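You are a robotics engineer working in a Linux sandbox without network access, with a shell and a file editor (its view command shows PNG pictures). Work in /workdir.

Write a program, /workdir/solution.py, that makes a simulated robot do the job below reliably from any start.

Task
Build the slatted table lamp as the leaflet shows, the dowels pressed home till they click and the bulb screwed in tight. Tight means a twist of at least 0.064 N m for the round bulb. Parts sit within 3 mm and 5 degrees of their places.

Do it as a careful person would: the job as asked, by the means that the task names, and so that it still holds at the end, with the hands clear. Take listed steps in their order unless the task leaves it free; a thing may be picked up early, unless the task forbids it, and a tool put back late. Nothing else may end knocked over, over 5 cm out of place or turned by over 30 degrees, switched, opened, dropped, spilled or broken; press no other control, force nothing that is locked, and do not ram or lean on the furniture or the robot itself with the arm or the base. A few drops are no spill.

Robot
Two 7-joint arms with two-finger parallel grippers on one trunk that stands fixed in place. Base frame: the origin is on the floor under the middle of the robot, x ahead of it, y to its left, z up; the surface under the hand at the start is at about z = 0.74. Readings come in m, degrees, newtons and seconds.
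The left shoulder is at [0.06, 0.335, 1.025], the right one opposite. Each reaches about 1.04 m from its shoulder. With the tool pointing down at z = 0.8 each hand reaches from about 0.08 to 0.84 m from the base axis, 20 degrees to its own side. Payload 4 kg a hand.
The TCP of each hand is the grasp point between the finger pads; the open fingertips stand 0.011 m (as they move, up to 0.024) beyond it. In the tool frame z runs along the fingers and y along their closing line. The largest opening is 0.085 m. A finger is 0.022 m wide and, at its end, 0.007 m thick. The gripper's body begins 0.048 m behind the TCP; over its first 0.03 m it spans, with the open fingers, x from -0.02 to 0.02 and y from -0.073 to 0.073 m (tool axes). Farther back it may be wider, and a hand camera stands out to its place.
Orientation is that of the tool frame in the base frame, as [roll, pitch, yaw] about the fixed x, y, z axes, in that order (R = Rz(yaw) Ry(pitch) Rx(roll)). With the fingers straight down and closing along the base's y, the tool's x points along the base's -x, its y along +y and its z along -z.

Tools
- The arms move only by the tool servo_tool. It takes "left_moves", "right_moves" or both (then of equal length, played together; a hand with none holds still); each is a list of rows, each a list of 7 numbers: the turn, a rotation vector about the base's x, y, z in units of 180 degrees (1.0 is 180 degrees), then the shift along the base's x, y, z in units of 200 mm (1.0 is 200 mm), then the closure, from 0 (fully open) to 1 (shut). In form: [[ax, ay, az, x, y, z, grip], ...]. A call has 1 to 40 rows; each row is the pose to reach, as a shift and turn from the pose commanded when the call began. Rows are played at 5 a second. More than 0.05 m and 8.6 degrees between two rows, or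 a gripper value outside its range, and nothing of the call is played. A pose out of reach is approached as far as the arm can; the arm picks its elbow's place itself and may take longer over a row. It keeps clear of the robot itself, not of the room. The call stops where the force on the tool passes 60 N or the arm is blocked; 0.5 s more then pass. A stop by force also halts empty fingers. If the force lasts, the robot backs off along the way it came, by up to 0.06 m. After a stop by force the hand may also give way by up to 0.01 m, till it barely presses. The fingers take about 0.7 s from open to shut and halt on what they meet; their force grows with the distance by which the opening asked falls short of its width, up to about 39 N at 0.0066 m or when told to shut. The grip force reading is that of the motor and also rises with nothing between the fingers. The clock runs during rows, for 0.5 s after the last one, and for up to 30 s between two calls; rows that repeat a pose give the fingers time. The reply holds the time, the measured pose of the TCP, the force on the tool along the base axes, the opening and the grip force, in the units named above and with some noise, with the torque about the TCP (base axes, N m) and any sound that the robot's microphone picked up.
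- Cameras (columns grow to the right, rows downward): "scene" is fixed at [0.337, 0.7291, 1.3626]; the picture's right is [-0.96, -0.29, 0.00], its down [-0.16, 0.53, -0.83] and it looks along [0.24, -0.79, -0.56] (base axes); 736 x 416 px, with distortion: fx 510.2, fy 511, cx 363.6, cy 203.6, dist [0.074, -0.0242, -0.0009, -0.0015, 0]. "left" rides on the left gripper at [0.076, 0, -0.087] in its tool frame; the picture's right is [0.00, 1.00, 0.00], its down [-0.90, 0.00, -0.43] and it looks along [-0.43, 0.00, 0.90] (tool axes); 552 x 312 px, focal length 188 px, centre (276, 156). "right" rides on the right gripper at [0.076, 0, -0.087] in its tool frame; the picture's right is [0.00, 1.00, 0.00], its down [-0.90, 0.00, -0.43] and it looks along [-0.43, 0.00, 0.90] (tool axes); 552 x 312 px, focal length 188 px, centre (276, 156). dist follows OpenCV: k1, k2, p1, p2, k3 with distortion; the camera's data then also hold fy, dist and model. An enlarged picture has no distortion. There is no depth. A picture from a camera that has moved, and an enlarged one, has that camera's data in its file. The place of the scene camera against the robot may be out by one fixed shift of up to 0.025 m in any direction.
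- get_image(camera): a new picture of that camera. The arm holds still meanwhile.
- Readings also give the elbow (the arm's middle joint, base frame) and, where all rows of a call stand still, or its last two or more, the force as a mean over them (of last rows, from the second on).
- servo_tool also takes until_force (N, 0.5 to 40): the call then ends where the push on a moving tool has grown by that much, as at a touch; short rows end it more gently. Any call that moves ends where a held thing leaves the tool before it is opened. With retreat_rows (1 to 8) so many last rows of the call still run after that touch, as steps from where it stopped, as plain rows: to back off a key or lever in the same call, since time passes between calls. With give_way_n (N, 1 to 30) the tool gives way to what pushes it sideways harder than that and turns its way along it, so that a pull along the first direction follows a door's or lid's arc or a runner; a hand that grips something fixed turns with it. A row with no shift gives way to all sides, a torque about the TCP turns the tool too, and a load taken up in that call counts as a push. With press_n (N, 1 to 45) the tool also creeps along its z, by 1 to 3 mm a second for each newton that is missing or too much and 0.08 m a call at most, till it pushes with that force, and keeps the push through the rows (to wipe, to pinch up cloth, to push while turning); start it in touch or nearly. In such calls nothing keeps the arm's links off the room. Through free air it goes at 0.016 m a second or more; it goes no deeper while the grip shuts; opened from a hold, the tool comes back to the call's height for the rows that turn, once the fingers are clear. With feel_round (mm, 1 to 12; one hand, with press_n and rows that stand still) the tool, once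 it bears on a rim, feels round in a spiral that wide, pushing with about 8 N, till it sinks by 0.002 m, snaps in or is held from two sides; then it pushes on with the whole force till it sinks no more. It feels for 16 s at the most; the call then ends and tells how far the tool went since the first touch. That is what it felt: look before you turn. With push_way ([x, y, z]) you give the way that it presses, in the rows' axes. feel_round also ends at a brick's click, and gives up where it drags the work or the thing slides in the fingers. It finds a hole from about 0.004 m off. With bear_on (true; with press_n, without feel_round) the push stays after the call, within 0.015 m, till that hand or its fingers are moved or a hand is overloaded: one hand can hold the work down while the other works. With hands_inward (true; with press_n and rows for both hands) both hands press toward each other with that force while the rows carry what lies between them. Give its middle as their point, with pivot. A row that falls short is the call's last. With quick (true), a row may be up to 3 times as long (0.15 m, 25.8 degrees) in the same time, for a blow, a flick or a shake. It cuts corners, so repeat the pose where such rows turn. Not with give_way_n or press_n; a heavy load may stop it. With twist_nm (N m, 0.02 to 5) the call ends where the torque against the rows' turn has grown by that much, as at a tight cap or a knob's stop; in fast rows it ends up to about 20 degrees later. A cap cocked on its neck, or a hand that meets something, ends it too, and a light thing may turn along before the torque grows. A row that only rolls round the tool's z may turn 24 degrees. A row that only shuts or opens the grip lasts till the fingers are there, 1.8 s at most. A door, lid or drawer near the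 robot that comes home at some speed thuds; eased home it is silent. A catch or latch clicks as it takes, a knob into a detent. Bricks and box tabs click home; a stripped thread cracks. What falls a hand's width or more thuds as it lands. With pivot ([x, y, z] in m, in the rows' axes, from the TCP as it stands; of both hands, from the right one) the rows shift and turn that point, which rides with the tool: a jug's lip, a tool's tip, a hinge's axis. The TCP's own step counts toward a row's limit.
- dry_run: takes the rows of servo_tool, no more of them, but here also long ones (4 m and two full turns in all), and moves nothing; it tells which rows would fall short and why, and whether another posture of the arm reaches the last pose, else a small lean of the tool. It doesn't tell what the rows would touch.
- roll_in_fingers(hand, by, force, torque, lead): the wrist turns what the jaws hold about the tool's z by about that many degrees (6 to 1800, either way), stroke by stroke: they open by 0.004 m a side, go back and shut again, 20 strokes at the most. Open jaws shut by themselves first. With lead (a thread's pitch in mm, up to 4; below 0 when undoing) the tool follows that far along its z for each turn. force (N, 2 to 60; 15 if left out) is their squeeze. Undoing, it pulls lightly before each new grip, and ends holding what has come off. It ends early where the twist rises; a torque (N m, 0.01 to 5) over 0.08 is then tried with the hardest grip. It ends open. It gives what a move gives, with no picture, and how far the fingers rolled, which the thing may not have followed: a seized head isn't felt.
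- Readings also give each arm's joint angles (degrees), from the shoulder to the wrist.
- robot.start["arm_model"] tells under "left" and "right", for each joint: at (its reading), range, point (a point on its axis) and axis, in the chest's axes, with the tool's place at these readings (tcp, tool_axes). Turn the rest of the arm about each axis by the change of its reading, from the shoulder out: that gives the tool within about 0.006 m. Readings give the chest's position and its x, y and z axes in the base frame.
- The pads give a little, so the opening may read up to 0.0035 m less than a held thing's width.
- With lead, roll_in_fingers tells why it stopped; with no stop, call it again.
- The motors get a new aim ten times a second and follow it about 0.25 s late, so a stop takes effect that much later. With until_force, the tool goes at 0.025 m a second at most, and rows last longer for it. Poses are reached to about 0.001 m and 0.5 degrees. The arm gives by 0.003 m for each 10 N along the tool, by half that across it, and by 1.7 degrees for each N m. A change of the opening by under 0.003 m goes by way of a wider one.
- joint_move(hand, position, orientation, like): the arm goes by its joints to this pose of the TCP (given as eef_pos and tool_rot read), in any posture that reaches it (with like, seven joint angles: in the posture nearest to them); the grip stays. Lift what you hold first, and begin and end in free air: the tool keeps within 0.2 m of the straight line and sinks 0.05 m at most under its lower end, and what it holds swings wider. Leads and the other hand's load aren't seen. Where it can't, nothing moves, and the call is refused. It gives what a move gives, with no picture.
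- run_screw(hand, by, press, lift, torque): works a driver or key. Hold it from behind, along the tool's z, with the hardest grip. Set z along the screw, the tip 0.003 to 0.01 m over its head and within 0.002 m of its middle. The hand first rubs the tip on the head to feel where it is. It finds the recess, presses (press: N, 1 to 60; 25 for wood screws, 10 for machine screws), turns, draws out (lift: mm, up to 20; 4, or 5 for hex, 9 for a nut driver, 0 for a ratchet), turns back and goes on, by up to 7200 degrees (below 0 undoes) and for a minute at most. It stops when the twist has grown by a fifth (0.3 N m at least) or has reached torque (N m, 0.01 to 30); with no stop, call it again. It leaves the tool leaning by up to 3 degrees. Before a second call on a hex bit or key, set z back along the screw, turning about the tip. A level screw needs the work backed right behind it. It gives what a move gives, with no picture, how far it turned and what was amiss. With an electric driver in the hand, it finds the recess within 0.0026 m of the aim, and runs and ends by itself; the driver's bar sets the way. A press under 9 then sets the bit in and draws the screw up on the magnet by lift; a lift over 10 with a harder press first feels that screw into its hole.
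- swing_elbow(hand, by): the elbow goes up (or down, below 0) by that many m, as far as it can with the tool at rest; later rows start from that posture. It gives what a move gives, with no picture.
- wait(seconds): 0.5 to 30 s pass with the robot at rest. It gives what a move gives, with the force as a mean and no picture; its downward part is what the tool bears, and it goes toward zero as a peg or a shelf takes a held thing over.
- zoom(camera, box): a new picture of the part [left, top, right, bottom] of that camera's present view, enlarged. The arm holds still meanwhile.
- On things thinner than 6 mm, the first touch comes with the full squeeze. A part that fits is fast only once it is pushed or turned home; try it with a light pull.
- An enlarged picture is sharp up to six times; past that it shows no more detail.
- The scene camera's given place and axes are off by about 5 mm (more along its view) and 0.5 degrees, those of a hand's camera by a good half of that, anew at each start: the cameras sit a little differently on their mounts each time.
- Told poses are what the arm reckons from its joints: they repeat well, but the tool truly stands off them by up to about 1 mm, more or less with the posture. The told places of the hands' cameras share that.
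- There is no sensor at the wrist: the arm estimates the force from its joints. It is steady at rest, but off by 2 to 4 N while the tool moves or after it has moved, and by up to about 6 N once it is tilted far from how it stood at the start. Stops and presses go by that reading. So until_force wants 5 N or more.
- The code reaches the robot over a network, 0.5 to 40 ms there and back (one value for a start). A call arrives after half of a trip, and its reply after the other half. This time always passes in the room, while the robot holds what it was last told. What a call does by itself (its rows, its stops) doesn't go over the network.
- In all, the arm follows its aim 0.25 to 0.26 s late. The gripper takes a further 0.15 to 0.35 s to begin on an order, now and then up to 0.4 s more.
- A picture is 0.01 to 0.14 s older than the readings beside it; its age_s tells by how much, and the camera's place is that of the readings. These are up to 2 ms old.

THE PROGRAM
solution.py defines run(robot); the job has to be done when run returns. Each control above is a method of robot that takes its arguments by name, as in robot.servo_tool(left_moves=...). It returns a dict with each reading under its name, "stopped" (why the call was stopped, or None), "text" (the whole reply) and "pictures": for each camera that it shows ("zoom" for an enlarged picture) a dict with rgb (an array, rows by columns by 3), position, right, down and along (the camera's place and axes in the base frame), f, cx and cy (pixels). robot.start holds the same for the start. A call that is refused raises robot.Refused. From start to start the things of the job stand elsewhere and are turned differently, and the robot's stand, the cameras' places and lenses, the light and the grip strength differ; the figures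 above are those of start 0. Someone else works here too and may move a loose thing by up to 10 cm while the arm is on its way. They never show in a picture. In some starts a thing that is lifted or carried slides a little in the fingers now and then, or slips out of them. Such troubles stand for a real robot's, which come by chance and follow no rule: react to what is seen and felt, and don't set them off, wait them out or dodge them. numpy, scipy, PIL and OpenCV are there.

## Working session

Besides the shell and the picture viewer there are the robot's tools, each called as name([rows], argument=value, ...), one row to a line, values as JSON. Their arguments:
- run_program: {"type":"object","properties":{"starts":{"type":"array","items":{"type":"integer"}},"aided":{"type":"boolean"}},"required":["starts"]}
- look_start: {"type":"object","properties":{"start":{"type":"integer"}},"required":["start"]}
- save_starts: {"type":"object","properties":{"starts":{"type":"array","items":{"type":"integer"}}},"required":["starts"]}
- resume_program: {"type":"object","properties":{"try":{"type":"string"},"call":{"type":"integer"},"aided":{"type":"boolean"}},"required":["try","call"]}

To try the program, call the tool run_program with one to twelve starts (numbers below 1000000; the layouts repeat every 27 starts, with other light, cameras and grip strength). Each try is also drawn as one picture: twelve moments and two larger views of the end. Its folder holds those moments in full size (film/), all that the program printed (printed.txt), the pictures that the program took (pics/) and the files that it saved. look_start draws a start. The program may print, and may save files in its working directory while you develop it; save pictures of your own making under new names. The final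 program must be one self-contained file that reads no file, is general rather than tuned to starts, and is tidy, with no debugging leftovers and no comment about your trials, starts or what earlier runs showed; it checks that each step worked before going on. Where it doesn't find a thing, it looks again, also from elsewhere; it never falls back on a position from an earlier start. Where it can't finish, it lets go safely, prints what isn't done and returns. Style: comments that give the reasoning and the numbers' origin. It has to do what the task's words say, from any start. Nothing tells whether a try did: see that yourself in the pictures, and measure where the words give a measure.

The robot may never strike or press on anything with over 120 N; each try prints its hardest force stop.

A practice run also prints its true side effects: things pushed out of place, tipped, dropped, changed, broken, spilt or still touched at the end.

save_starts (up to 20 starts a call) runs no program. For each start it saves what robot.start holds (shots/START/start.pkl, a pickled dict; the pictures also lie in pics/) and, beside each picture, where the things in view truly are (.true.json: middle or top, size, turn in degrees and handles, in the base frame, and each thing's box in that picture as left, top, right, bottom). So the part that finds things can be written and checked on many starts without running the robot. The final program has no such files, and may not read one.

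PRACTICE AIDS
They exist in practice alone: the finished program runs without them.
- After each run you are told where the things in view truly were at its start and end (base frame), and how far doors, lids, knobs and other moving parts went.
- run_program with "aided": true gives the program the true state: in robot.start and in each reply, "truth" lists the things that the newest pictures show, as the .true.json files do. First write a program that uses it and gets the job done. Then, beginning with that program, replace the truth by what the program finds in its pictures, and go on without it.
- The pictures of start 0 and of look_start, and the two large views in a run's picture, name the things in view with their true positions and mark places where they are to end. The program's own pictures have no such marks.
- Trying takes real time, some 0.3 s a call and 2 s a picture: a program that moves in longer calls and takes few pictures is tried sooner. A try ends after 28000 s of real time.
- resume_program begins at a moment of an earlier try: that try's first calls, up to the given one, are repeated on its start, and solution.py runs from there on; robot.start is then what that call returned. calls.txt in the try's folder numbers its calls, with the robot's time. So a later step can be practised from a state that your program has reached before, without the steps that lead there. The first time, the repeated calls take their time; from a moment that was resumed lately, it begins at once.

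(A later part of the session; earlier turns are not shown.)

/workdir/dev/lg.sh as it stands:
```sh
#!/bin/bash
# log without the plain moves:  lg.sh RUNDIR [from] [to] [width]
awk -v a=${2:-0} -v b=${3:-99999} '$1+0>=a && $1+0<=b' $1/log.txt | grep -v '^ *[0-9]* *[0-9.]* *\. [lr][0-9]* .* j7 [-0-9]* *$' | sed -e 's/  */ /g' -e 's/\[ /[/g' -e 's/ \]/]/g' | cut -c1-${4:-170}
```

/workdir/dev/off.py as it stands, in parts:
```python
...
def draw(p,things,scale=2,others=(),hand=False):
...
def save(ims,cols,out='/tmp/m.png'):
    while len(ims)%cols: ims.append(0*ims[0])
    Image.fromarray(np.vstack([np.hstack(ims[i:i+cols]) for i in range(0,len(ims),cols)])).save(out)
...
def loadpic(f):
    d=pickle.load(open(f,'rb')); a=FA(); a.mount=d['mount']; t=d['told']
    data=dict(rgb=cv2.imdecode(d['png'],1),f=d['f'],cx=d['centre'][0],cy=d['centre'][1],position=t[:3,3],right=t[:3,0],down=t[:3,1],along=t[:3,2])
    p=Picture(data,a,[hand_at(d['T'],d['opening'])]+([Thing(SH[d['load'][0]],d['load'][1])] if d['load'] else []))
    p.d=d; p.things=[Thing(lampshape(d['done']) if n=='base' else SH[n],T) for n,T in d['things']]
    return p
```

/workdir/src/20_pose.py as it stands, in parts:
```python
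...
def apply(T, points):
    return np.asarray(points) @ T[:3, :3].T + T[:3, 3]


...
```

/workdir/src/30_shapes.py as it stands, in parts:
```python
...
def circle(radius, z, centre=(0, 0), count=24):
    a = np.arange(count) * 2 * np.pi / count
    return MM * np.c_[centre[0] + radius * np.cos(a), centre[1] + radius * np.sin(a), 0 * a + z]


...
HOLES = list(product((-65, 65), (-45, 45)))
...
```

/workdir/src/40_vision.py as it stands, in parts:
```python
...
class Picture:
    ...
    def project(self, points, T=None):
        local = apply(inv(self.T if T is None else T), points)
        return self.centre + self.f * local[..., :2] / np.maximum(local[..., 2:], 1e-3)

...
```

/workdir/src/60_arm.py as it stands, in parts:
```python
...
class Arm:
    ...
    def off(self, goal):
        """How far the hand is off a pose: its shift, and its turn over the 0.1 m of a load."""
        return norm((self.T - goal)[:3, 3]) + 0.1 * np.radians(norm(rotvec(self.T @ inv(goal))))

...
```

run_program(starts=[81,82,83,84,85,86,87,88,89,90,91,67], aided=true)

```text
start 81: the program ran to its end; ended at 1417 s after 681 calls; force stops 0; side effects: sl slat2a was dropped, not set down; sl slat0b was dropped, not set down; sl shade was dropped, not set down; picture: runs/014_start81/film.png
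truly, at the start (base frame, m): lamp base middle [0.7, -0.104, 0.768], turned 177.0 degrees; tube shade middle [0.639, 0.061, 0.792], turned 121.0 degrees; long slat middle [0.372, 0.142, 0.751], turned -164.0 degrees; long slat middle [0.561, 0.246, 0.751], turned -60.0 degrees; short slat middle [0.348, -0.256, 0.751], turned 94.0 degrees; short slat middle [0.549, -0.208, 0.751], turned -91.0 degrees; long slat middle [0.405, -0.028, 0.751], turned -40.0 degrees; long slat middle [0.683, 0.197, 0.751], turned 103.0 degrees; short slat middle [0.473, -0.238, 0.751], turned 114.0 degrees; short slat middle [0.42, -0.38, 0.751], turned 166.0 degrees; lamp frame middle [0.721, -0.312, 0.749], turned 91.0 degrees; beech dowel middle [0.77, 0.33, 0.811], turned 180.0 degrees; beech dowel middle [0.77, 0.29, 0.811], turned 180.0 degrees; beech dowel middle [0.77, 0.25, 0.811], turned 180.0 degrees; beech dowel middle [0.77, 0.21, 0.811], turned 180.0 degrees; round bulb middle [0.731, 0.05, 0.776], turned -82.0 degrees
truly, at the end (base frame, m): lamp base middle [0.48, 0.0, 0.768], turned 179.0 degrees; tube shade middle [0.48, -0.001, 0.818], turned 112.0 degrees; long slat middle [0.48, -0.046, 0.777], turned 179.0 degrees; long slat middle [0.481, 0.046, 0.777], turned -1.0 degrees; short slat middle [0.415, 0.001, 0.799], turned -91.0 degrees; long slat middle [0.482, 0.046, 0.821], turned -1.0 degrees; long slat middle [0.48, -0.046, 0.821], turned 179.0 degrees; short slat middle [0.415, 0.002, 0.843], turned -91.0 degrees; lamp frame middle [0.481, 0.001, 0.863], turned 179.0 degrees; beech dowel middle [0.547, 0.045, 0.815], turned 149.0 degrees; beech dowel middle [0.546, -0.047, 0.815], turned 134.0 degrees; beech dowel middle [0.415, 0.047, 0.815], turned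 134.0 degrees; beech dowel middle [0.414, -0.045, 0.815], turned 134.0 degrees; round bulb middle [0.48, 0.0, 0.811], turned 19.0 degrees; regulator bonnet middle [0.63, 0.535, 0.777], turned 180.0 degrees; regulator knob middle [0.63, 0.45, 0.752], turned 180.0 degrees
Trying again: the bulb slipped out of the fingers.
Trying again: the tube shade slipped out of the fingers.
Trying again: the long slat slipped out of the fingers.
Trying again: the short slat slipped out of the fingers.
Trying again: the short slat slipped out of the fingers.
Trying again: the long slat slipped out of the fingers.
Trying again: the short slat slipped out of the fingers.
Trying again: the right arm fell short of a pose.
The lamp is built.
calls 681 pics 176 t 1417 real 1561 cpu 59

start 82: the program ran to its end; ended at 1107 s after 532 calls; force stops 0; side effects: none; picture: runs/014_start82/film.png
truly, at the start (base frame, m): lamp base middle [0.573, -0.073, 0.768], turned -6.0 degrees; tube shade middle [0.766, -0.158, 0.792], turned -164.0 degrees; long slat middle [0.577, 0.037, 0.751], turned -3.0 degrees; long slat middle [0.585, 0.177, 0.751], turned -93.0 degrees; short slat middle [0.362, -0.222, 0.751], turned 93.0 degrees; short slat middle [0.515, -0.355, 0.751], turned -30.0 degrees; long slat middle [0.67, 0.179, 0.751], turned -90.0 degrees; long slat middle [0.332, 0.117, 0.751], turned -123.0 degrees; short slat middle [0.536, -0.534, 0.751], turned 28.0 degrees; short slat middle [0.498, -0.204, 0.751], turned -6.0 degrees; lamp frame middle [0.733, -0.451, 0.749], turned -97.0 degrees; beech dowel middle [0.77, 0.23, 0.811], turned 180.0 degrees; beech dowel middle [0.77, 0.19, 0.811], turned 180.0 degrees; beech dowel middle [0.77, 0.15,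 0.811], turned 180.0 degrees; beech dowel middle [0.77, 0.11, 0.811], turned 180.0 degrees; round bulb middle [0.741, 0.284, 0.776], turned 172.0 degrees
truly, at the end (base frame, m): lamp base middle [0.501, -0.02, 0.768], turned 0.0 degrees; tube shade middle [0.5, -0.02, 0.818], turned -172.0 degrees; long slat middle [0.5, 0.027, 0.821], turned 0.0 degrees; long slat middle [0.501, -0.066, 0.777], turned -180.0 degrees; short slat middle [0.566, -0.02, 0.799], turned 90.0 degrees; short slat middle [0.434, -0.02, 0.843], turned 90.0 degrees; long slat middle [0.5, -0.065, 0.821], turned 0.0 degrees; long slat middle [0.5, 0.026, 0.777], turned 0.0 degrees; short slat middle [0.566, -0.019, 0.843], turned 90.0 degrees; short slat middle [0.435, -0.02, 0.799], turned 90.0 degrees; lamp frame middle [0.5, -0.019, 0.863], turned 0.0 degrees; beech dowel middle [0.566, 0.027, 0.815], turned 150.0 degrees; beech dowel middle [0.566, -0.065, 0.815], turned 165.0 degrees; beech dowel middle [0.434, 0.026, 0.815], turned 135.0 degrees; beech dowel middle [0.434, -0.066, 0.815], turned 135.0 degrees; round bulb middle [0.501, -0.02, 0.811], turned -34.0 degrees
Trying again: the dowel lies otherwise than planned for.
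Trying again: the tube shade slipped out of the fingers.
The lamp is built.
calls 532 pics 141 t 1107 real 1311 cpu 32

start 83: the program ran to its end; ended at 1617 s after 765 calls; force stops 0; side effects: none; picture: runs/014_start83/film.png
truly, at the start (base frame, m): lamp base middle [0.45, 0.009, 0.768], turned 79.0 degrees; tube shade middle [0.556, 0.2, 0.792], turned 75.0 degrees; long slat middle [0.405, 0.378, 0.751], turned 98.0 degrees; long slat middle [0.532, 0.37, 0.751], turned -105.0 degrees; short slat middle [0.555, -0.161, 0.751], turned -5.0 degrees; short slat middle [0.626, -0.008, 0.751], turned 2.0 degrees; long slat middle [0.618, 0.298, 0.751], turned -91.0 degrees; long slat middle [0.687, 0.362, 0.751], turned -83.0 degrees; short slat middle [0.397, -0.186, 0.751], turned 67.0 degrees; short slat middle [0.726, -0.363, 0.751], turned -80.0 degrees; lamp frame middle [0.742, -0.159, 0.749], turned -97.0 degrees; beech dowel middle [0.77, 0.43, 0.811], turned 180.0 degrees; beech dowel middle [0.77, 0.39, 0.811], turned 180.0 degrees; beech dowel middle [0.77, 0.35, 0.811], turned 180.0 degrees; beech dowel middle [0.77, 0.31, 0.811], turned 180.0 degrees; round bulb middle [0.68, 0.062, 0.776], turned 29.0 degrees
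truly, at the end (base frame, m): lamp base middle [0.451, 0.009, 0.768], turned 79.0 degrees; tube shade middle [0.45, 0.009, 0.818], turned 49.0 degrees; long slat middle [0.496, 0.0, 0.821], turned 79.0 degrees; long slat middle [0.406, 0.018, 0.777], turned -101.0 degrees; short slat middle [0.438, -0.056, 0.799], turned -11.0 degrees; short slat middle [0.438, -0.055, 0.843], turned -11.0 degrees; long slat middle [0.496, 0.0, 0.777], turned -101.0 degrees; long slat middle [0.406, 0.018, 0.821], turned -101.0 degrees; short slat middle [0.463, 0.073, 0.799], turned -11.0 degrees; short slat middle [0.464, 0.074, 0.843], turned 169.0 degrees; lamp frame middle [0.45, 0.01, 0.863], turned -101.0 degrees; beech dowel middle [0.418, 0.083, 0.815], turned 124.0 degrees; beech dowel middle [0.508, 0.065, 0.815], turned 123.0 degrees; beech dowel middle [0.393, -0.047, 0.815], turned 109.0 degrees; beech dowel middle [0.483, -0.064, 0.815], turned 139.0 degrees; round bulb middle [0.451, 0.009, 0.811], turned -1.0 degrees
Trying again: the bulb slipped out of the fingers.
Trying again: the right arm fell short of a pose.
Trying again: the right arm fell short of a pose.
Trying again: the short slat slipped out of the fingers.
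Trying again: the long slat slipped out of the fingers.
Trying again: the short slat slipped out of the fingers.
Trying again: the short slat slipped out of the fingers.
Trying again: the frame slipped out of the fingers.
The lamp is built.
calls 765 pics 191 t 1617 real 1897 cpu 80

start 84: the program ran to its end; ended at 1431 s after 702 calls; force stops 0; side effects: sl slat0b was dropped, not set down; sl slat2b was dropped, not set down; sl slat2a was dropped, not set down; picture: runs/014_start84/film.png
truly, at the start (base frame, m): lamp base middle [0.6, 0.05, 0.768], turned -90.0 degrees; tube shade middle [0.398, 0.027, 0.792], turned 18.0 degrees; long slat middle [0.395, 0.167, 0.751], turned 79.0 degrees; long slat middle [0.491, 0.363, 0.751], turned 22.0 degrees; short slat middle [0.744, 0.093, 0.751], turned -160.0 degrees; short slat middle [0.48, -0.142, 0.751], turned 167.0 degrees; long slat middle [0.608, 0.261, 0.751], turned -86.0 degrees; long slat middle [0.708, 0.335, 0.751], turned 92.0 degrees; short slat middle [0.526, -0.246, 0.751], turned -7.0 degrees; short slat middle [0.647, -0.381, 0.751], turned -91.0 degrees; lamp frame middle [0.7, -0.135, 0.749], turned 1.0 degrees; beech dowel middle [0.77, 0.43, 0.811], turned 180.0 degrees; beech dowel middle [0.77, 0.39, 0.811], turned 180.0 degrees; beech dowel middle [0.77, 0.35, 0.811], turned 180.0 degrees; beech dowel middle [0.77, 0.31, 0.811], turned 180.0 degrees; round bulb middle [0.478, 0.047, 0.776], turned -121.0 degrees
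truly, at the end (base frame, m): lamp base middle [0.54, 0.04, 0.768], turned -60.0 degrees; tube shade middle [0.541, 0.04, 0.818], turned 33.0 degrees; long slat middle [0.58, 0.063, 0.777], turned 120.0 degrees; long slat middle [0.501, 0.017, 0.821], turned 120.0 degrees; short slat middle [0.508, 0.097, 0.843], turned -150.0 degrees; short slat middle [0.574, -0.017, 0.799], turned -150.0 degrees; long slat middle [0.501, 0.017, 0.777], turned -60.0 degrees; long slat middle [0.58, 0.064, 0.821], turned 120.0 degrees; short slat middle [0.507, 0.097, 0.799], turned 30.0 degrees; short slat middle [0.574, -0.016, 0.843], turned -150.0 degrees; lamp frame middle [0.541, 0.04, 0.863], turned -60.0 degrees; beech dowel middle [0.468, 0.074, 0.815], turned 135.0 degrees; beech dowel middle [0.547, 0.12, 0.815], turned 136.0 degrees; beech dowel middle [0.534, -0.04, 0.815], turned 120.0 degrees; beech dowel middle [0.614, 0.006, 0.815], turned 151.0 degrees; round bulb middle [0.54, 0.04, 0.811], turned -130.0 degrees
Trying again: the bulb slipped out of the fingers.
Trying again: the long slat slipped out of the fingers.
Trying again: the long slat slipped out of the fingers.
Trying again: the short slat slipped out of the fingers.
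Trying again: the short slat slipped out of the fingers.
Trying again: the short slat slipped out of the fingers.
Trying again: the long slat slipped out of the fingers.
Trying again: the long slat slipped out of the fingers.
Trying again: the short slat slipped out of the fingers.
Trying again: the frame slipped out of the fingers.
The lamp is built.
calls 702 pics 179 t 1431 real 1627 cpu 65

start 85: the program ran to its end; ended at 957 s after 444 calls; force stops 0; side effects: none; picture: runs/014_start85/film.png
truly, at the start (base frame, m): lamp base middle [0.621, -0.06, 0.768], turned -79.0 degrees; tube shade middle [0.431, -0.074, 0.792], turned -152.0 degrees; long slat middle [0.654, 0.103, 0.751], turned -2.0 degrees; long slat middle [0.412, 0.092, 0.751], turned 66.0 degrees; short slat middle [0.791, 0.022, 0.751], turned -96.0 degrees; short slat middle [0.768, -0.156, 0.751], turned 54.0 degrees; long slat middle [0.633, 0.22, 0.751], turned 98.0 degrees; long slat middle [0.695, 0.301, 0.751], turned -87.0 degrees; short slat middle [0.334, -0.221, 0.751], turned -118.0 degrees; short slat middle [0.552, -0.32, 0.751], turned 80.0 degrees; lamp frame middle [0.819, -0.386, 0.749], turned 162.0 degrees; beech dowel middle [0.77, 0.33, 0.811], turned -180.0 degrees; beech dowel middle [0.77, 0.29, 0.811], turned -180.0 degrees; beech dowel middle [0.77, 0.25, 0.811], turned -180.0 degrees; beech dowel middle [0.77, 0.21, 0.811], turned -180.0 degrees; round bulb middle [0.512, 0.28, 0.776], turned 44.0 degrees
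truly, at the end (base frame, m): lamp base middle [0.56, -0.021, 0.768], turned -75.0 degrees; tube shade middle [0.561, -0.021, 0.818], turned -168.0 degrees; long slat middle [0.38, 0.36, 0.751], turned -30.0 degrees; long slat middle [0.516, -0.033, 0.777], turned 105.0 degrees; short slat middle [0.791, 0.022, 0.751], turned -96.0 degrees; short slat middle [0.768, -0.156, 0.751], turned 54.0 degrees; long slat middle [0.605, -0.013, 0.862], turned 105.0 degrees; long slat middle [0.695, 0.301, 0.751], turned -87.0 degrees; short slat middle [0.334, -0.221, 0.751], turned -118.0 degrees; short slat middle [0.552, -0.32, 0.751], turned 80.0 degrees; lamp frame middle [0.819, -0.386, 0.749], turned 162.0 degrees; beech dowel middle [0.622, -0.075, 0.815], turned 147.0 degrees; beech dowel middle [0.533, -0.096, 0.815], turned -143.0 degrees; beech dowel middle [0.588, 0.052, 0.815], turned 150.0 degrees; beech dowel middle [0.499, 0.031, 0.815], turned 13.0 degrees; round bulb middle [0.56, -0.021, 0.811], turned -72.0 degrees
Trying again: the long slat slipped out of the fingers.
Trying again: the dowel slipped out of the fingers.
Trying again: the dowel slipped out of the fingers.
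Trying again: the bulb slipped out of the fingers.
Trying again: the long slat slipped out of the fingers.
Stopped, because a step kept failing. Not fitted: long slat, short slat, short slat, long slat, long slat, short slat, short slat, frame.
calls 444 pics 131 t 957 real 866 cpu 44

start 86: the program ran to its end; ended at 2801 s after 1617 calls; force stops 0; side effects: none; picture: runs/014_start86/film.png
truly, at the start (base frame, m): lamp base middle [0.648, -0.108, 0.768], turned 48.0 degrees; tube shade middle [0.43, 0.046, 0.792], turned -66.0 degrees; long slat middle [0.692, 0.106, 0.751], turned -55.0 degrees; long slat middle [0.531, 0.271, 0.751], turned -97.0 degrees; short slat middle [0.444, -0.135, 0.751], turned -110.0 degrees; short slat middle [0.504, -0.275, 0.751], turned 91.0 degrees; long slat middle [0.333, 0.165, 0.751], turned -109.0 degrees; long slat middle [0.831, 0.309, 0.751], turned 107.0 degrees; short slat middle [0.423, -0.463, 0.751], turned 101.0 degrees; short slat middle [0.601, -0.407, 0.751], turned 85.0 degrees; lamp frame middle [0.765, -0.45, 0.749], turned 175.0 degrees; beech dowel middle [0.77, 0.28, 0.811], turned 180.0 degrees; beech dowel middle [0.77, 0.24, 0.811], turned 180.0 degrees; beech dowel middle [0.77, 0.2, 0.811], turned 180.0 degrees; beech dowel middle [0.77, 0.16, 0.811], turned 180.0 degrees; round bulb middle [0.604, 0.246, 0.776], turned 14.0 degrees
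truly, at the end (base frame, m): lamp base middle [0.541, -0.02, 0.768], turned 46.0 degrees; tube shade middle [0.542, -0.019, 0.818], turned -65.0 degrees; long slat middle [0.575, -0.051, 0.777], turned -134.0 degrees; long slat middle [0.531, 0.271, 0.751], turned -97.0 degrees; short slat middle [0.383, -0.281, 0.751], turned -151.0 degrees; short slat middle [0.496, -0.067, 0.799], turned 136.0 degrees; long slat middle [0.509, 0.013, 0.777], turned -134.0 degrees; long slat middle [0.831, 0.309, 0.751], turned 107.0 degrees; short slat middle [0.423, -0.463, 0.751], turned 101.0 degrees; short slat middle [0.601, -0.407, 0.751], turned 85.0 degrees; lamp frame middle [0.765, -0.45, 0.749], turned 175.0 degrees; beech dowel middle [0.555, 0.061, 0.815], turned 149.0 degrees; beech dowel middle [0.622, -0.004, 0.815], turned 151.0 degrees; beech dowel middle [0.463, -0.035, 0.815], turned 50.0 degrees; beech dowel middle [0.529, -0.099, 0.815], turned 137.0 degrees; round bulb middle [0.541, -0.02, 0.811], turned 171.0 degrees
Trying again: the dowel slipped out of the fingers.
Trying again: the long slat does not enter.
Trying again: the short slat does not enter.
Trying again: the short slat does not enter.
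Trying again: the short slat does not enter.
Trying again: the short slat does not enter.
Trying again: the short slat does not enter.
Trying again: the short slat does not enter.
Trying again: the short slat does not enter.
Trying again: the short slat does not enter.
Trying again: the short slat does not enter.
Trying again: the short slat does not enter.
Trying again: the short slat does not enter.
Trying again: the short slat does not enter.
Trying again: the short slat does not enter.
Trying again: the short slat does not enter.
Trying again: the short slat does not enter.
Trying again: the short slat does not enter.
Trying again: the short slat does not enter.
Trying again: the short slat does not enter.
Trying again: the short slat does not enter.
Trying again: the short slat does not enter.
Stopped, because a step kept failing. Not fitted: short slat, long slat, long slat, short slat, short slat, frame.
calls 1617 pics 375 t 2801 real 3602 cpu 83

start 87: the program ran to its end; ended at 2956 s after 955 calls; force stops 0; side effects: none; picture: runs/014_start87/film.png
truly, at the start (base frame, m): lamp base middle [0.6, -0.1, 0.768], turned -90.0 degrees; tube shade middle [0.734, -0.09, 0.792], turned 124.0 degrees; long slat middle [0.476, 0.195, 0.751], turned -60.0 degrees; long slat middle [0.695, 0.099, 0.751], turned 88.0 degrees; short slat middle [0.401, -0.181, 0.751], turned 154.0 degrees; short slat middle [0.695, -0.345, 0.751], turned -7.0 degrees; long slat middle [0.422, -0.044, 0.751], turned -74.0 degrees; long slat middle [0.66, 0.281, 0.751], turned -103.0 degrees; short slat middle [0.415, -0.307, 0.751], turned -108.0 degrees; short slat middle [0.605, -0.526, 0.751], turned 152.0 degrees; lamp frame middle [0.873, -0.419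, 0.749], turned -52.0 degrees; beech dowel middle [0.77, 0.28, 0.811], turned 180.0 degrees; beech dowel middle [0.77, 0.24, 0.811], turned 180.0 degrees; beech dowel middle [0.77, 0.2, 0.811], turned 180.0 degrees; beech dowel middle [0.77, 0.16, 0.811], turned 180.0 degrees; round bulb middle [0.594, 0.079, 0.776], turned -141.0 degrees
truly, at the end (base frame, m): lamp base middle [0.479, -0.02, 0.768], turned -90.0 degrees; tube shade middle [0.734, -0.09, 0.792], turned 124.0 degrees; long slat middle [0.476, 0.195, 0.751], turned -60.0 degrees; long slat middle [0.695, 0.099, 0.751], turned 88.0 degrees; short slat middle [0.401, -0.181, 0.751], turned 154.0 degrees; short slat middle [0.695, -0.345, 0.751], turned -7.0 degrees; long slat middle [0.519, -0.379, 0.751], turned -150.0 degrees; long slat middle [0.66, 0.281, 0.751], turned -103.0 degrees; short slat middle [0.415, -0.307, 0.751], turned -108.0 degrees; short slat middle [0.605, -0.526, 0.751], turned 152.0 degrees; lamp frame middle [0.873, -0.419, 0.749], turned -52.0 degrees; beech dowel middle [0.77, 0.28, 0.811], turned 180.0 degrees; beech dowel middle [0.77, 0.24, 0.811], turned 180.0 degrees; beech dowel middle [0.592, 0.184, 0.745], turned 92.0 degrees; beech dowel middle [0.433, 0.045, 0.815], turned 135.0 degrees; round bulb middle [0.594, 0.079, 0.776], turned -141.0 degrees
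Trying again: the long slat is not where it was.
Trying again: the dowel slipped out of the fingers.
Trying again: the dowel does not enter.
Trying again: the dowel does not enter.
Trying again: the dowel does not enter.
Trying again: the dowel does not enter.
Trying again: the dowel does not enter.
Trying again: the dowel does not enter.
Trying again: the dowel does not enter.
Trying again: the dowel does not enter.
Trying again: the dowel does not enter.
Trying again: the dowel does not enter.
Trying again: the dowel does not enter.
Trying again: the dowel does not enter.
Trying again: the dowel does not enter.
Trying again: the dowel does not enter.
Trying again: the dowel does not enter.
Trying again: the dowel does not enter.
Trying again: the dowel does not enter.
Trying again: the dowel does not enter.
Trying again: the dowel does not enter.
Stopped, because a step kept failing. Not fitted: dowel, dowel, dowel, bulb, tube shade, long slat, long slat, short slat, short slat, long slat, long slat, short slat, short slat, frame.
calls 955 pics 351 t 2956 real 2653 cpu 113

start 88: the program ran to its end; ended at 1534 s after 720 calls; force stops 0; side effects: none; picture: runs/014_start88/film.png
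truly, at the start (base frame, m): lamp base middle [0.526, -0.106, 0.768], turned 26.0 degrees; tube shade middle [0.587, 0.06, 0.792], turned 87.0 degrees; long slat middle [0.455, 0.081, 0.751], turned 132.0 degrees; long slat middle [0.559, 0.237, 0.751], turned -85.0 degrees; short slat middle [0.646, -0.309, 0.751], turned -78.0 degrees; short slat middle [0.586, -0.461, 0.751], turned -96.0 degrees; long slat middle [0.665, 0.24, 0.751], turned -88.0 degrees; long slat middle [0.726, -0.043, 0.751], turned -105.0 degrees; short slat middle [0.744, -0.206, 0.751], turned 89.0 degrees; short slat middle [0.436, -0.475, 0.751], turned -153.0 degrees; lamp frame middle [0.765, -0.431, 0.749], turned -90.0 degrees; beech dowel middle [0.77, 0.28, 0.811], turned 180.0 degrees; beech dowel middle [0.77, 0.24, 0.811], turned 180.0 degrees; beech dowel middle [0.77, 0.2, 0.811], turned 180.0 degrees; beech dowel middle [0.77, 0.16, 0.811], turned 180.0 degrees; round bulb middle [0.692, 0.091, 0.776], turned -68.0 degrees
truly, at the end (base frame, m): lamp base middle [0.4, -0.099, 0.768], turned 30.0 degrees; tube shade middle [0.4, -0.099, 0.818], turned 87.0 degrees; long slat middle [0.423, -0.139, 0.777], turned 30.0 degrees; long slat middle [0.424, -0.138, 0.821], turned -150.0 degrees; short slat middle [0.344, -0.132, 0.799], turned -60.0 degrees; short slat middle [0.525, -0.298, 0.751], turned -99.0 degrees; long slat middle [0.377, -0.059, 0.821], turned -150.0 degrees; long slat middle [0.377, -0.06, 0.777], turned -150.0 degrees; short slat middle [0.458, -0.066, 0.799], turned 120.0 degrees; short slat middle [0.344, -0.131, 0.843], turned -59.0 degrees; lamp frame middle [0.415, -0.108, 0.889], turned 24.0 degrees; beech dowel middle [0.481, -0.105,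 0.815], turned 133.0 degrees; beech dowel middle [0.32, -0.092, 0.815], turned 120.0 degrees; beech dowel middle [0.367, -0.171, 0.815], turned 117.0 degrees; beech dowel middle [0.434, -0.027, 0.815], turned -64.0 degrees; round bulb middle [0.4, -0.099, 0.811], turned 86.0 degrees
Trying again: the base is not where it was.
Trying again: the base slipped out of the fingers.
Trying again: the dowel slipped out of the fingers.
Trying again: the short slat slipped out of the fingers.
Trying again: the long slat slipped out of the fingers.
Trying again: the short slat slipped out of the fingers.
Trying again: the frame slipped out of the fingers.
Trying again: the lamp has been moved.
Stopped, because no base was found. Not fitted: frame.
calls 720 pics 191 t 1534 real 1617 cpu 67

start 89: the program ran to its end; ended at 3250 s after 1135 calls; force stops 0; side effects: none; picture: runs/014_start89/film.png
truly, at the start (base frame, m): lamp base middle [0.623, -0.073, 0.768], turned 86.0 degrees; tube shade middle [0.419, 0.016, 0.792], turned -31.0 degrees; long slat middle [0.775, 0.358, 0.751], turned -178.0 degrees; long slat middle [0.62, 0.224, 0.751], turned -87.0 degrees; short slat middle [0.525, -0.239, 0.751], turned 161.0 degrees; short slat middle [0.434, -0.06, 0.751], turned 6.0 degrees; long slat middle [0.446, 0.11, 0.751], turned -172.0 degrees; long slat middle [0.709, 0.204, 0.751], turned -75.0 degrees; short slat middle [0.405, -0.35, 0.751], turned -175.0 degrees; short slat middle [0.552, -0.51, 0.751], turned 64.0 degrees; lamp frame middle [0.783, -0.451, 0.749], turned 10.0 degrees; beech dowel middle [0.77, 0.28, 0.811], turned 180.0 degrees; beech dowel middle [0.77, 0.24, 0.811], turned 180.0 degrees; beech dowel middle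 [0.77, 0.2, 0.811], turned 180.0 degrees; beech dowel middle [0.77, 0.16, 0.811], turned 180.0 degrees; round bulb middle [0.768, -0.201, 0.776], turned -143.0 degrees
truly, at the end (base frame, m): lamp base middle [0.52, -0.06, 0.768], turned 60.0 degrees; tube shade middle [0.419, 0.016, 0.792], turned -31.0 degrees; long slat middle [0.775, 0.358, 0.751], turned -178.0 degrees; long slat middle [0.62, 0.224, 0.751], turned -87.0 degrees; short slat middle [0.525, -0.239, 0.751], turned 161.0 degrees; short slat middle [0.38, 0.34, 0.751], turned -30.0 degrees; long slat middle [0.446, 0.11, 0.751], turned -172.0 degrees; long slat middle [0.713, 0.204, 0.751], turned -77.0 degrees; short slat middle [0.405, -0.35, 0.751], turned -175.0 degrees; short slat middle [0.552, -0.51, 0.751], turned 64.0 degrees; lamp frame middle [0.783, -0.451, 0.749], turned 10.0 degrees; beech dowel middle [0.593, -0.026, 0.815], turned 135.0 degrees; beech dowel middle [0.718, 0.152, 0.767], turned -117.0 degrees; beech dowel middle [0.449, -0.095, 0.815], turned 134.0 degrees; beech dowel middle [0.528, -0.141, 0.815], turned 135.0 degrees; round bulb middle [0.768, -0.201, 0.776], turned -143.0 degrees
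Trying again: the dowel slipped out of the fingers.
Trying again: the dowel does not enter.
Trying again: the dowel does not enter.
Trying again: the dowel lies otherwise than planned for.
Trying again: the dowel does not enter.
Trying again: the dowel does not enter.
Trying again: the dowel does not enter.
Trying again: the dowel does not enter.
Trying again: the dowel does not enter.
Trying again: the dowel does not enter.
Trying again: the dowel does not enter.
Trying again: the dowel does not enter.
Trying again: the dowel does not enter.
Trying again: the dowel does not enter.
Trying again: the dowel does not enter.
Trying again: the dowel does not enter.
Trying again: the dowel does not enter.
Trying again: the dowel does not enter.
Trying again: the dowel does not enter.
Stopped, because a step kept failing. Not fitted: dowel, dowel, bulb, tube shade, long slat, long slat, short slat, short slat, long slat, long slat, short slat, short slat, frame.
calls 1135 pics 412 t 3250 real 2926 cpu 215

start 90: the program ran to its end; ended at 1144 s after 550 calls; force stops 0; side effects: none; picture: runs/014_start90/film.png
truly, at the start (base frame, m): lamp base middle [0.64, -0.019, 0.768], turned -175.0 degrees; tube shade middle [0.421, 0.014, 0.792], turned -75.0 degrees; long slat middle [0.446, 0.204, 0.751], turned 76.0 degrees; long slat middle [0.549, 0.272, 0.751], turned -123.0 degrees; short slat middle [0.573, -0.188, 0.751], turned -8.0 degrees; short slat middle [0.34, -0.118, 0.751], turned -94.0 degrees; long slat middle [0.684, 0.303, 0.751], turned -113.0 degrees; long slat middle [0.771, -0.033, 0.751], turned -94.0 degrees; short slat middle [0.497, -0.507, 0.751], turned 82.0 degrees; short slat middle [0.507, -0.328, 0.751],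 turned -124.0 degrees; lamp frame middle [0.72, -0.238, 0.749], turned 93.0 degrees; beech dowel middle [0.77, 0.33, 0.811], turned 180.0 degrees; beech dowel middle [0.77, 0.29, 0.811], turned 180.0 degrees; beech dowel middle [0.77, 0.25, 0.811], turned 180.0 degrees; beech dowel middle [0.77, 0.21, 0.811], turned 180.0 degrees; round bulb middle [0.612, 0.134, 0.776], turned -3.0 degrees
truly, at the end (base frame, m): lamp base middle [0.56, 0.0, 0.768], turned -125.0 degrees; tube shade middle [0.56, 0.0, 0.818], turned -65.0 degrees; long slat middle [0.523, 0.026, 0.777], turned 55.0 degrees; long slat middle [0.599, -0.025, 0.821], turned 55.0 degrees; short slat middle [0.523, -0.054, 0.799], turned -35.0 degrees; short slat middle [0.598, 0.055, 0.799], turned -35.0 degrees; long slat middle [0.523, 0.027, 0.821], turned 55.0 degrees; long slat middle [0.598, -0.026, 0.777], turned -125.0 degrees; short slat middle [0.599, 0.055, 0.843], turned 145.0 degrees; short slat middle [0.524, -0.053, 0.843], turned 145.0 degrees; lamp frame middle [0.562, 0.001, 0.863], turned 55.0 degrees; beech dowel middle [0.561, 0.081, 0.815], turned 145.0 degrees; beech dowel middle [0.636, 0.029, 0.815], turned 143.0 degrees; beech dowel middle [0.486, -0.027, 0.815], turned 128.0 degrees; beech dowel middle [0.561, -0.08, 0.815], turned 130.0 degrees; round bulb middle [0.56, 0.0, 0.811], turned 159.0 degrees
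Trying again: the dowel lies otherwise than planned for.
Trying again: the short slat slipped out of the fingers.
Trying again: the short slat lies otherwise than planned for.
The lamp is built.
calls 550 pics 146 t 1144 real 1328 cpu 37

start 91: the program ran to its end; ended at 517 s after 246 calls; force stops 0; side effects: none; picture: runs/014_start91/film.png
truly, at the start (base frame, m): lamp base middle [0.712, 0.026, 0.768], turned 2.0 degrees; tube shade middle [0.47, 0.17, 0.792], turned -97.0 degrees; long slat middle [0.41, 0.321, 0.751], turned -79.0 degrees; long slat middle [0.558, 0.225, 0.751], turned -72.0 degrees; short slat middle [0.505, -0.144, 0.751], turned -82.0 degrees; short slat middle [0.419, 0.04, 0.751], turned -89.0 degrees; long slat middle [0.653, 0.231, 0.751], turned -94.0 degrees; long slat middle [0.72, 0.268, 0.751], turned 88.0 degrees; short slat middle [0.541, -0.395, 0.751], turned -158.0 degrees; short slat middle [0.62, -0.103, 0.751], turned -169.0 degrees; lamp frame middle [0.729, -0.324, 0.749], turned -109.0 degrees; beech dowel middle [0.77, 0.33, 0.811], turned -180.0 degrees; beech dowel middle [0.77, 0.29, 0.811], turned -180.0 degrees; beech dowel middle [0.77, 0.25, 0.811], turned -180.0 degrees; beech dowel middle [0.77, 0.21, 0.811], turned -180.0 degrees; round bulb middle [0.686, -0.184, 0.776], turned 92.0 degrees
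truly, at the end (base frame, m): lamp base middle [0.44, 0.04, 0.768], turned 0.0 degrees; tube shade middle [0.47, 0.17, 0.792], turned -97.0 degrees; long slat middle [0.41, 0.321, 0.751], turned -79.0 degrees; long slat middle [0.558, 0.225, 0.751], turned -72.0 degrees; short slat middle [0.505, -0.144, 0.751], turned -82.0 degrees; short slat middle [0.46, -0.3, 0.751], turned -150.0 degrees; long slat middle [0.653, 0.231, 0.751], turned -94.0 degrees; long slat middle [0.72, 0.268, 0.751], turned 88.0 degrees; short slat middle [0.541, -0.395, 0.751], turned -158.0 degrees; short slat middle [0.62, -0.103, 0.751], turned -169.0 degrees; lamp frame middle [0.729, -0.324, 0.749], turned -109.0 degrees; beech dowel middle [0.506, -0.006, 0.815], turned 134.0 degrees; beech dowel middle [0.375, 0.086, 0.815], turned 135.0 degrees; beech dowel middle [0.719, 0.226, 0.768], turned 67.0 degrees; beech dowel middle [0.374, -0.006, 0.815], turned 134.0 degrees; regulator bonnet middle [0.63, 0.535, 0.777], turned 180.0 degrees
Trying again: the dowel lies otherwise than planned for.
Trying again: the dowel slipped out of the fingers.
Stopped, because no dowel was found. Not fitted: dowel, bulb, tube shade, long slat, long slat, short slat, short slat, long slat, long slat, short slat, short slat, frame.
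calls 246 pics 84 t 517 real 441 cpu 36

start 67: the program ran to its end; ended at 384 s after 181 calls; force stops 0; side effects: none; picture: runs/014_start67/film.png
truly, at the start (base frame, m): lamp base middle [0.448, -0.051, 0.768], turned -14.0 degrees; tube shade middle [0.616, 0.108, 0.792], turned -36.0 degrees; long slat middle [0.646, 0.251, 0.751], turned -85.0 degrees; long slat middle [0.482, 0.376, 0.751], turned 154.0 degrees; short slat middle [0.5, -0.241, 0.751], turned 52.0 degrees; short slat middle [0.753, -0.384, 0.751], turned 106.0 degrees; long slat middle [0.463, 0.201, 0.751], turned 108.0 degrees; long slat middle [0.708, -0.012, 0.751], turned -105.0 degrees; short slat middle [0.629, -0.38, 0.751], turned -2.0 degrees; short slat middle [0.622, -0.12, 0.751], turned 104.0 degrees; lamp frame middle [0.737, -0.21, 0.749], turned 84.0 degrees; beech dowel middle [0.77, 0.33, 0.811], turned 180.0 degrees; beech dowel middle [0.77, 0.29, 0.811], turned 180.0 degrees; beech dowel middle [0.77, 0.25, 0.811], turned 180.0 degrees; beech dowel middle [0.77, 0.21, 0.811], turned 180.0 degrees; round bulb middle [0.616, 0.39, 0.776], turned 122.0 degrees
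truly, at the end (base frame, m): lamp base middle [0.448, -0.051, 0.768], turned -14.0 degrees; tube shade middle [0.616, 0.108, 0.792], turned -36.0 degrees; long slat middle [0.64, 0.24, 0.751], turned -30.0 degrees; long slat middle [0.482, 0.376, 0.751], turned 154.0 degrees; short slat middle [0.5, -0.241, 0.751], turned 52.0 degrees; short slat middle [0.753, -0.384, 0.751], turned 106.0 degrees; long slat middle [0.463, 0.201, 0.751], turned 108.0 degrees; long slat middle [0.708, -0.012, 0.751], turned -105.0 degrees; short slat middle [0.629, -0.38, 0.751], turned -2.0 degrees; short slat middle [0.622, -0.12, 0.751], turned 104.0 degrees; lamp frame middle [0.737, -0.21, 0.749], turned 84.0 degrees; beech dowel middle [0.714, 0.346, 0.761], turned 30.0 degrees; beech dowel middle [0.501, -0.111, 0.815], turned 137.0 degrees; beech dowel middle [0.395, 0.008, 0.815], turned 136.0 degrees; beech dowel middle [0.373, -0.081, 0.815], turned 121.0 degrees; round bulb middle [0.616, 0.39, 0.776], turned 122.0 degrees
Trying again: the dowel lies otherwise than planned for.
Trying again: the dowel slipped out of the fingers.
Stopped, because there is no way to grip the dowel. Not fitted: dowel, bulb, tube shade, long slat, long slat, short slat, short slat, long slat, long slat, short slat, short slat, frame.
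calls 181 pics 57 t 384 real 338 cpu 28
```

```bash
cd /workdir && n=$(grep -m1 -n 'short slat does not enter' runs/014_start86/log.txt | cut -d: -f1); sed -n "$((n-75)),$((n))p" runs/014_start86/log.txt | grep -v 'TEXT\|measure_load' | sed -e 's/  */ /g' | cut -c1-150 | head -42; grep -n '=====' runs/014_start86/log.txt | sed -e 's/  */ /g'; ls runs/014_start86 | grep -v pkl
```

```text
 466 1014.2 . r25 [585.9 25.5 927.8] [180. -0. 135.] F [-1.1 0.1 -0.6] w24.0 j1 22 j2 54 j7 88 
 467 1014.2 FIT measure_lamp base share 0.99 n 244 moved [-1.5 0.2 0. ] [0. 0. 0.1] err [-2.4 -0.9 -0. ] yaw -0.4 tilt 0.0/0
 468 1015.8 . r5u6 [583.9 24.7 916.7] [-180. 0. 136.] F [-0.7 0.6 0.4] w24.0 j1 22 j2 55 j7 88 
 469 1015.8 FIT measure_lamp base share 0.97 n 239 moved [ 0.4 -0.4 0. ] [ 0. 0. -0.2] err [-2. -1.3 -0. ] yaw -0.6 tilt 0.0/0
 470 1017.3 . r4 [584.4 24.4 913. ] [180. -0. 136.] F [ 1.6 0.2 -0.1] w24.0 j1 21 j2 55 j7 88 
 471 1019.6 . r9u12 [585.8 25.5 905. ] [180. 0. 136.] F [-1.1 -1.1 8.1] w24.0 j1 22 j2 55 j7 87 
 471 1019.6 off [1.2 1.2 5.9] [-0.1 -0.6 0.1]
 472 1020.8 . r3 [585.9 25.4 905.5] [-180. -0. 136.] F [-0.8 -1.3 2. ] w24.0 j1 22 j2 56 j7 88 
 472 1020.8 off [-1.1 -1.3 -5.4] [ 0.1 0.8 -0. ]
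 473 1022.1 . r4 [586.4 25.3 915.5] [-180. -0. 136.] F [0.8 0.6 0. ] w24.0 j1 22 j2 55 j7 88 
 474 1023.2 . r3u6 [584.5 24.4 916.4] [-180. 0. 136.] F [ 0.3 1. -0.5] w24.0 j1 22 j2 55 j7 88 
 475 1023.2 FIT measure_lamp base share 0.98 n 241 moved [-0.1 -0. 0. ] [0. 0. 0.] err [-2.1 -1.3 -0. ] yaw -0.5 tilt 0.0/0
 476 1024.7 . r4 [585.4 23.7 914.1] [180. -4. 136.] F [-0.8 1.4 -1.4] w24.0 j1 19 j2 56 j7 90 
 477 1027.0 . r9u12 [585.6 25. 905.7] [180. -3. 136.] F [1.5 1.9 8.4] w24.0 j1 20 j2 56 j7 90 
 477 1027.0 off [0.2 1.3 5.5] [-0.4 -0.8 -0.1]
 478 1028.2 . r3 [585.7 25.1 906.1] [-180. -4. 136.] F [0.5 1.8 1. ] w24.0 j1 20 j2 57 j7 90 
 478 1028.2 off [-0.1 -1.2 -5.1] [ 0.1 0.8 -0.1]
 479 1029.5 . r4 [585.1 25.5 916.8] [-180. -4. 136.] F [-1.4 1.7 -0.5] w24.0 j1 20 j2 56 j7 90 
 480 1030.6 . r3u6 [585.7 23.5 917.3] [-180. -5. 136.] F [ 0. 0.2 -0.9] w24.0 j1 19 j2 56 j7 91 
 481 1030.6 FIT measure_lamp base share 0.97 n 217 moved [-0.3 0.6 0. ] [0. 0. 0.1] err [-2.4 -0.6 -0. ] yaw -0.4 tilt 0.0/0
 482 1032.1 . r4 [587.4 23.9 911.9] [180. -5. 136.] F [ 0.4 1.2 -0.6] w24.0 j1 19 j2 57 j7 91 
 483 1034.4 . r9u12 [588.5 24.6 904.5] [180. -5. 136.] F [ 0.3 1. 10. ] w24.0 j1 19 j2 57 j7 91 
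 483 1034.4 off [1.2 0.9 6.2] [ 0. -0.7 0.2]
 484 1035.5 . r3 [588.5 24.4 904.9] [-180. -5. 136.] F [ 0.1 -0.2 2.2] w24.0 j1 19 j2 57 j7 92 
 484 1035.5 off [-1.2 -1.1 -5.8] [-0. 0.7 0. ]
 485 1036.8 . r4 [588.5 24.2 915. ] [180. -6. 136.] F [ 1. 1.8 -0.5] w24.0 j1 19 j2 57 j7 92 
 486 1038.0 . r3u6 [585.7 23.8 915.6] [180. -6. 136.] F [-0.1 1.2 -0.4] w24.0 j1 19 j2 56 j7 91 
 487 1038.0 FIT measure_lamp base share 0.96 n 174 moved [ 0.2 -0.2 0. ] [0. 0. 0.] err [-2.2 -0.8 -0. ] yaw -0.4 tilt 0.0/0
 488 1039.5 . r4 [584.6 23.4 910.3] [-180. -6. 136.] F [-0.4 1.3 -0.1] w24.0 j1 18 j2 57 j7 92 
 489 1040.6 . r3 [585.3 24. 911.3] [180. -6. 136.] F [ 0.9 0.8 -1.2] w24.0 j1 18 j2 57 j7 92 
 490 1043.0 . r10u12 [586.2 24.2 906.2] [179. -7. 136.] F [0.2 0.1 1.1] w24.0 j1 18 j2 57 j7 91 STOP row 9 
 491 1044.3 . r4 [586.4 23.9 913.6] [179. -7. 136.] F [-0.2 1.5 -0.8] w24.0 j1 18 j2 56 j7 91 
 492 1045.4 . r3u6 [586.7 23.5 914. ] [180. -7. 136.] F [0.1 0.2 0.1] w24.0 j1 18 j2 57 j7 92 
 493 1045.4 FIT measure_lamp base share 0.93 n 168 moved [-0.3 0.1 0. ] [0. 0. 0.1] err [-2.5 -0.7 -0. ] yaw -0.3 tilt 0.0/0
 494 1046.7 . r3 [586.1 24.9 911.1] [-180. -6. 136.] F [0.5 0.2 0.2] w24.0 j1 19 j2 57 j7 92 
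 495 1049.2 . r10u12 [587.3 26.7 903.1] [180. -7. 136.] F [-0.4 0.5 7.1] w24.0 j1 18 j2 58 j7 92 
 495 1049.2 off [0.9 1.7 6.1] [ 0.5 -0. 0.2]
 496 1050.4 . r3 [587.3 26.5 903.4] [180. -7. 136.] F [-0.7 0.8 1. ] w24.0 j1 19 j2 58 j7 92 
 496 1050.4 off [-0.9 -1.9 -5.8] [-0.4 0.1 0. ]
 497 1051.7 . r4 [587.3 27.4 913.6] [180. -7. 136.] F [-0.3 0.4 -1.4] w24.0 j1 19 j2 57 j7 92 
 498 1052.8 . r3u6 [586.5 23.5 914.7] [180. -7. 136.] F [0.2 1.5 0.2] w24.0 j1 18 j2 57 j7 92 
 499 1052.8 FIT measure_lamp base share 0.94 n 170 moved [0.1 0. 0. ] [0. 0. 0.] err [-2.4 -0.7 -0. ] yaw -0.3 tilt 0.0/0
107: 73 185.4 ===== STEP 0 dowel
158: 101 237.4 ===== STEP 1 dowel
267: 152 337.1 ===== STEP 2 dowel
316: 178 383.1 ===== STEP 3 dowel
362: 203 426.2 ===== STEP 4 bulb
420: 237 552.7 ===== STEP 5 tube shade
464: 261 594.6 ===== STEP 6 long slat
724: 387 853.5 ===== STEP 7 long slat
798: 426 936.2 ===== STEP 8 short slat
859: 455 987.6 ===== STEP 9 short slat
calls.txt
film
film.png
log.txt
pics
printed.txt
solution.py
```

```bash
cd /workdir && grep CAL runs/014_start86/log.txt | cut -c1-160; bash dev/lg.sh runs/014_start86 455 475 160 | grep 'FIT\|pick'; cat > /tmp/z.py <<'E'
exec(open('/workdir/dev/off.py').read())
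ims=[]
for a in sys.argv[1:]:
    run,n=a.split(':'); p=loadpic(f'/workdir/runs/{run}/p{int(n):04d}.pkl')
    held=p.in_front[1:]; p.in_front=p.in_front[:1]
    lamp=[t for t in p.things if t.name=='base']
    k=800/p.size[0]
    im=draw(p,p.things+held,k)
    for l in lamp:
        for x,y in HOLES:
            for q in p.project(apply(l.T,circle(3.8,140,(x,y),12))): cv2.circle(im,np.int32(((q+0.5)*k-0.5)*16),14,(0,160,0),-1,cv2.LINE_AA,4)
    ims.append(im)
save(ims,2)
E
python3 /tmp/z.py 014_start86:469 014_start86:475 014_start86:481 014_start86:499
```

```text
  19   52.3   CAL left share 0.91 [-1.1  0.9  1.7] [0.06, -0.22, -0.11] err [ 0.4 -0.4  0. ] yaw 0.2 tilt 0.0/0
  37   99.4   CAL right share 0.90 [-0.6  1.   7.4] [-0.12, 0.22, 0.0] err [-1.3 -0.9 -0. ] yaw 0.1 tilt 0.0/0
 455 987.6 FIT inspect base share 0.88 n 353 moved [0.9 -0.7 0.] [0. 0. -0.] err [-0.9 -1.1 -0.] yaw -0.5 tilt 0.0/0
 455 987.6 FIT inspect short slat share 1.00 n 66 moved [-0.3 0.1 -0.] [0.3 0.3 -0.] err [-0.7 -0.3 -0.] yaw -0.5 tilt 0.4/0
 455 987.6 FIT inspect short slat share 1.00 n 67 moved [-0.2 0.1 -16.3] [0.2 0.2 -0.] err [-0.7 -0.4 -0.3] yaw -0.5 tilt 0.3/0
 455 987.6 FIT inspect short slat share 0.56 n 72 moved [0.6 1. -21.5] [-0.6 0.5 0.1] err [0.1 0.5 24.5] yaw -0.4 tilt 0.8/0
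 455 987.6 FIT inspect short slat share 0.38 n 82 moved [-0.3 0.5 -17.3] [-0.3 -0.3 -0.4] err [-0.8 0. 58.7] yaw -0.9 tilt 0.4/0
 455 987.6 > pick right short slat at [380. -280. 751.] grip [0. 0. 28.2] lean 0/0 yaw 30/135 spare 14
 459 995.0 FIT measure short slat share 1.00 n 93 moved [-0.5 0.1 0.] [0. 0. -0.3] err [-1.5 0.1 0.] yaw -0.3 tilt 0.0/0
 459 995.0 FIT measure short slat share 0.73 n 89 moved [0.2 0.6 0.] [0. 0. -1.3] err [-0.8 0.6 1.] yaw -1.3 tilt 90.0/0
 459 995.0 FIT <genexpr> long slat share 0.95 n 76 moved [0.8 0.4 0.] [0. 0. -0.] err [-211.2 -238.3 -26.] yaw -16.3 tilt 0.0/0
 459 995.0 FIT <genexpr> long slat share 0.95 n 75 moved [-0.1 -0.1 0.] [0. 0. 0.] err [-177.3 -219. -26.] yaw -16.3 tilt 0.0/0
 461 1000.5 FIT measure short slat share 1.00 n 99 moved [-0.2 -0.5 0.] [0. 0. -0.] err [-1.7 -0.4 0.] yaw -0.3 tilt 0.0/0
 461 1000.5 FIT measure short slat share 0.70 n 79 moved [-0.4 0.4 0.] [-0. 0. -0.2] err [-2. 0.5 1.] yaw -0.5 tilt 90.0/0
 461 1000.5 FIT <genexpr> long slat share 0.95 n 84 moved [-0. -0. 0.] [0. 0. -0.] err [-212.1 -239.3 -26.] yaw -16.3 tilt 0.0/0
 461 1000.5 FIT <genexpr> long slat share 0.95 n 73 moved [0. 0. 0.] [0. 0. 0.] err [-177.3 -219.4 -26.] yaw -16.3 tilt 0.0/0
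 467 1014.2 FIT measure_load short slat share 1.00 n 84 moved [-0.3 0.6 0.] [0. 0. -0.2] err [-0.3 -0.8 -0.3] yaw 0.1 tilt 0.3/0
 467 1014.2 FIT measure_load short slat share 0.99 n 84 moved [-0.3 0.7 0.2] [0.1 0.2 -0.2] err [-0.3 -0.8 -0.2] yaw 0.1 tilt 0.4/0
 467 1014.2 FIT measure_load short slat share 0.99 n 84 moved [-0.3 0.7 0.2] [0.1 0.2 -0.2] err [-0.3 -0.8 -0.2] yaw 0.1 tilt 0.4/0
 467 1014.2 FIT measure_load short slat share 0.99 n 84 moved [-0.3 0.7 0.2] [0.1 0.2 -0.2] err [-0.3 -0.8 -0.2] yaw 0.1 tilt 0.4/0
 467 1014.2 FIT measure_lamp base share 0.99 n 244 moved [-1.5 0.2 0.] [0. 0. 0.1] err [-2.4 -0.9 -0.] yaw -0.4 tilt 0.0/0
 469 1015.8 FIT measure_load short slat share 1.00 n 84 moved [0.3 0.1 0.1] [-0. 0. -0.1] err [-0.1 -0.7 -0.4] yaw -0.5 tilt 0.4/1
 469 1015.8 FIT measure_load short slat share 1.00 n 84 moved [0.2 0.2 -0.4] [-0.5 -0.5 -0.1] err [-0.2 -0.6 -0.8] yaw -0.5 tilt 1.1/1
 469 1015.8 FIT measure_load short slat share 1.00 n 84 moved [0.2 0.2 -0.3] [-0.4 -0.4 -0.1] err [-0.2 -0.6 -0.7] yaw -0.5 tilt 0.9/1
 469 1015.8 FIT measure_load short slat share 1.00 n 84 moved [0.2 0.2 -0.2] [-0.4 -0.4 -0.1] err [-0.2 -0.6 -0.7] yaw -0.5 tilt 0.9/1
 469 1015.8 FIT measure_lamp base share 0.97 n 239 moved [0.4 -0.4 0.] [0. 0. -0.2] err [-2. -1.3 -0.] yaw -0.6 tilt 0.0/0
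 475 1023.2 FIT measure_load short slat share 0.83 n 84 moved [-0.3 0.1 -0.] [-0.1 -0.1 -0.] err [0.2 -0.8 -0.7] yaw -0.5 tilt 0.4/3
 475 1023.2 FIT measure_load short slat share 1.00 n 84 moved [0. -0.3 -1.1] [-3. -3.1 -0.] err [0.5 -1.3 -1.8] yaw -0.6 tilt 4.6/3
 475 1023.2 FIT measure_load short slat share 1.00 n 84 moved [-0.4 0.1 0.3] [-2. -2.1 -0.1] err [0.1 -0.8 -0.4] yaw -0.6 tilt 3.2/3
 475 1023.2 FIT measure_load short slat share 0.99 n 84 moved [-0.4 0.1 0.7] [-1.6 -1.7 -0.1] err [0.2 -0.8 -0.] yaw -0.6 tilt 2.6/3
 475 1023.2 FIT measure_lamp base share 0.98 n 241 moved [-0.1 -0. 0.] [0. 0. 0.] err [-2.1 -1.3 -0.] yaw -0.5 tilt 0.0/0
```

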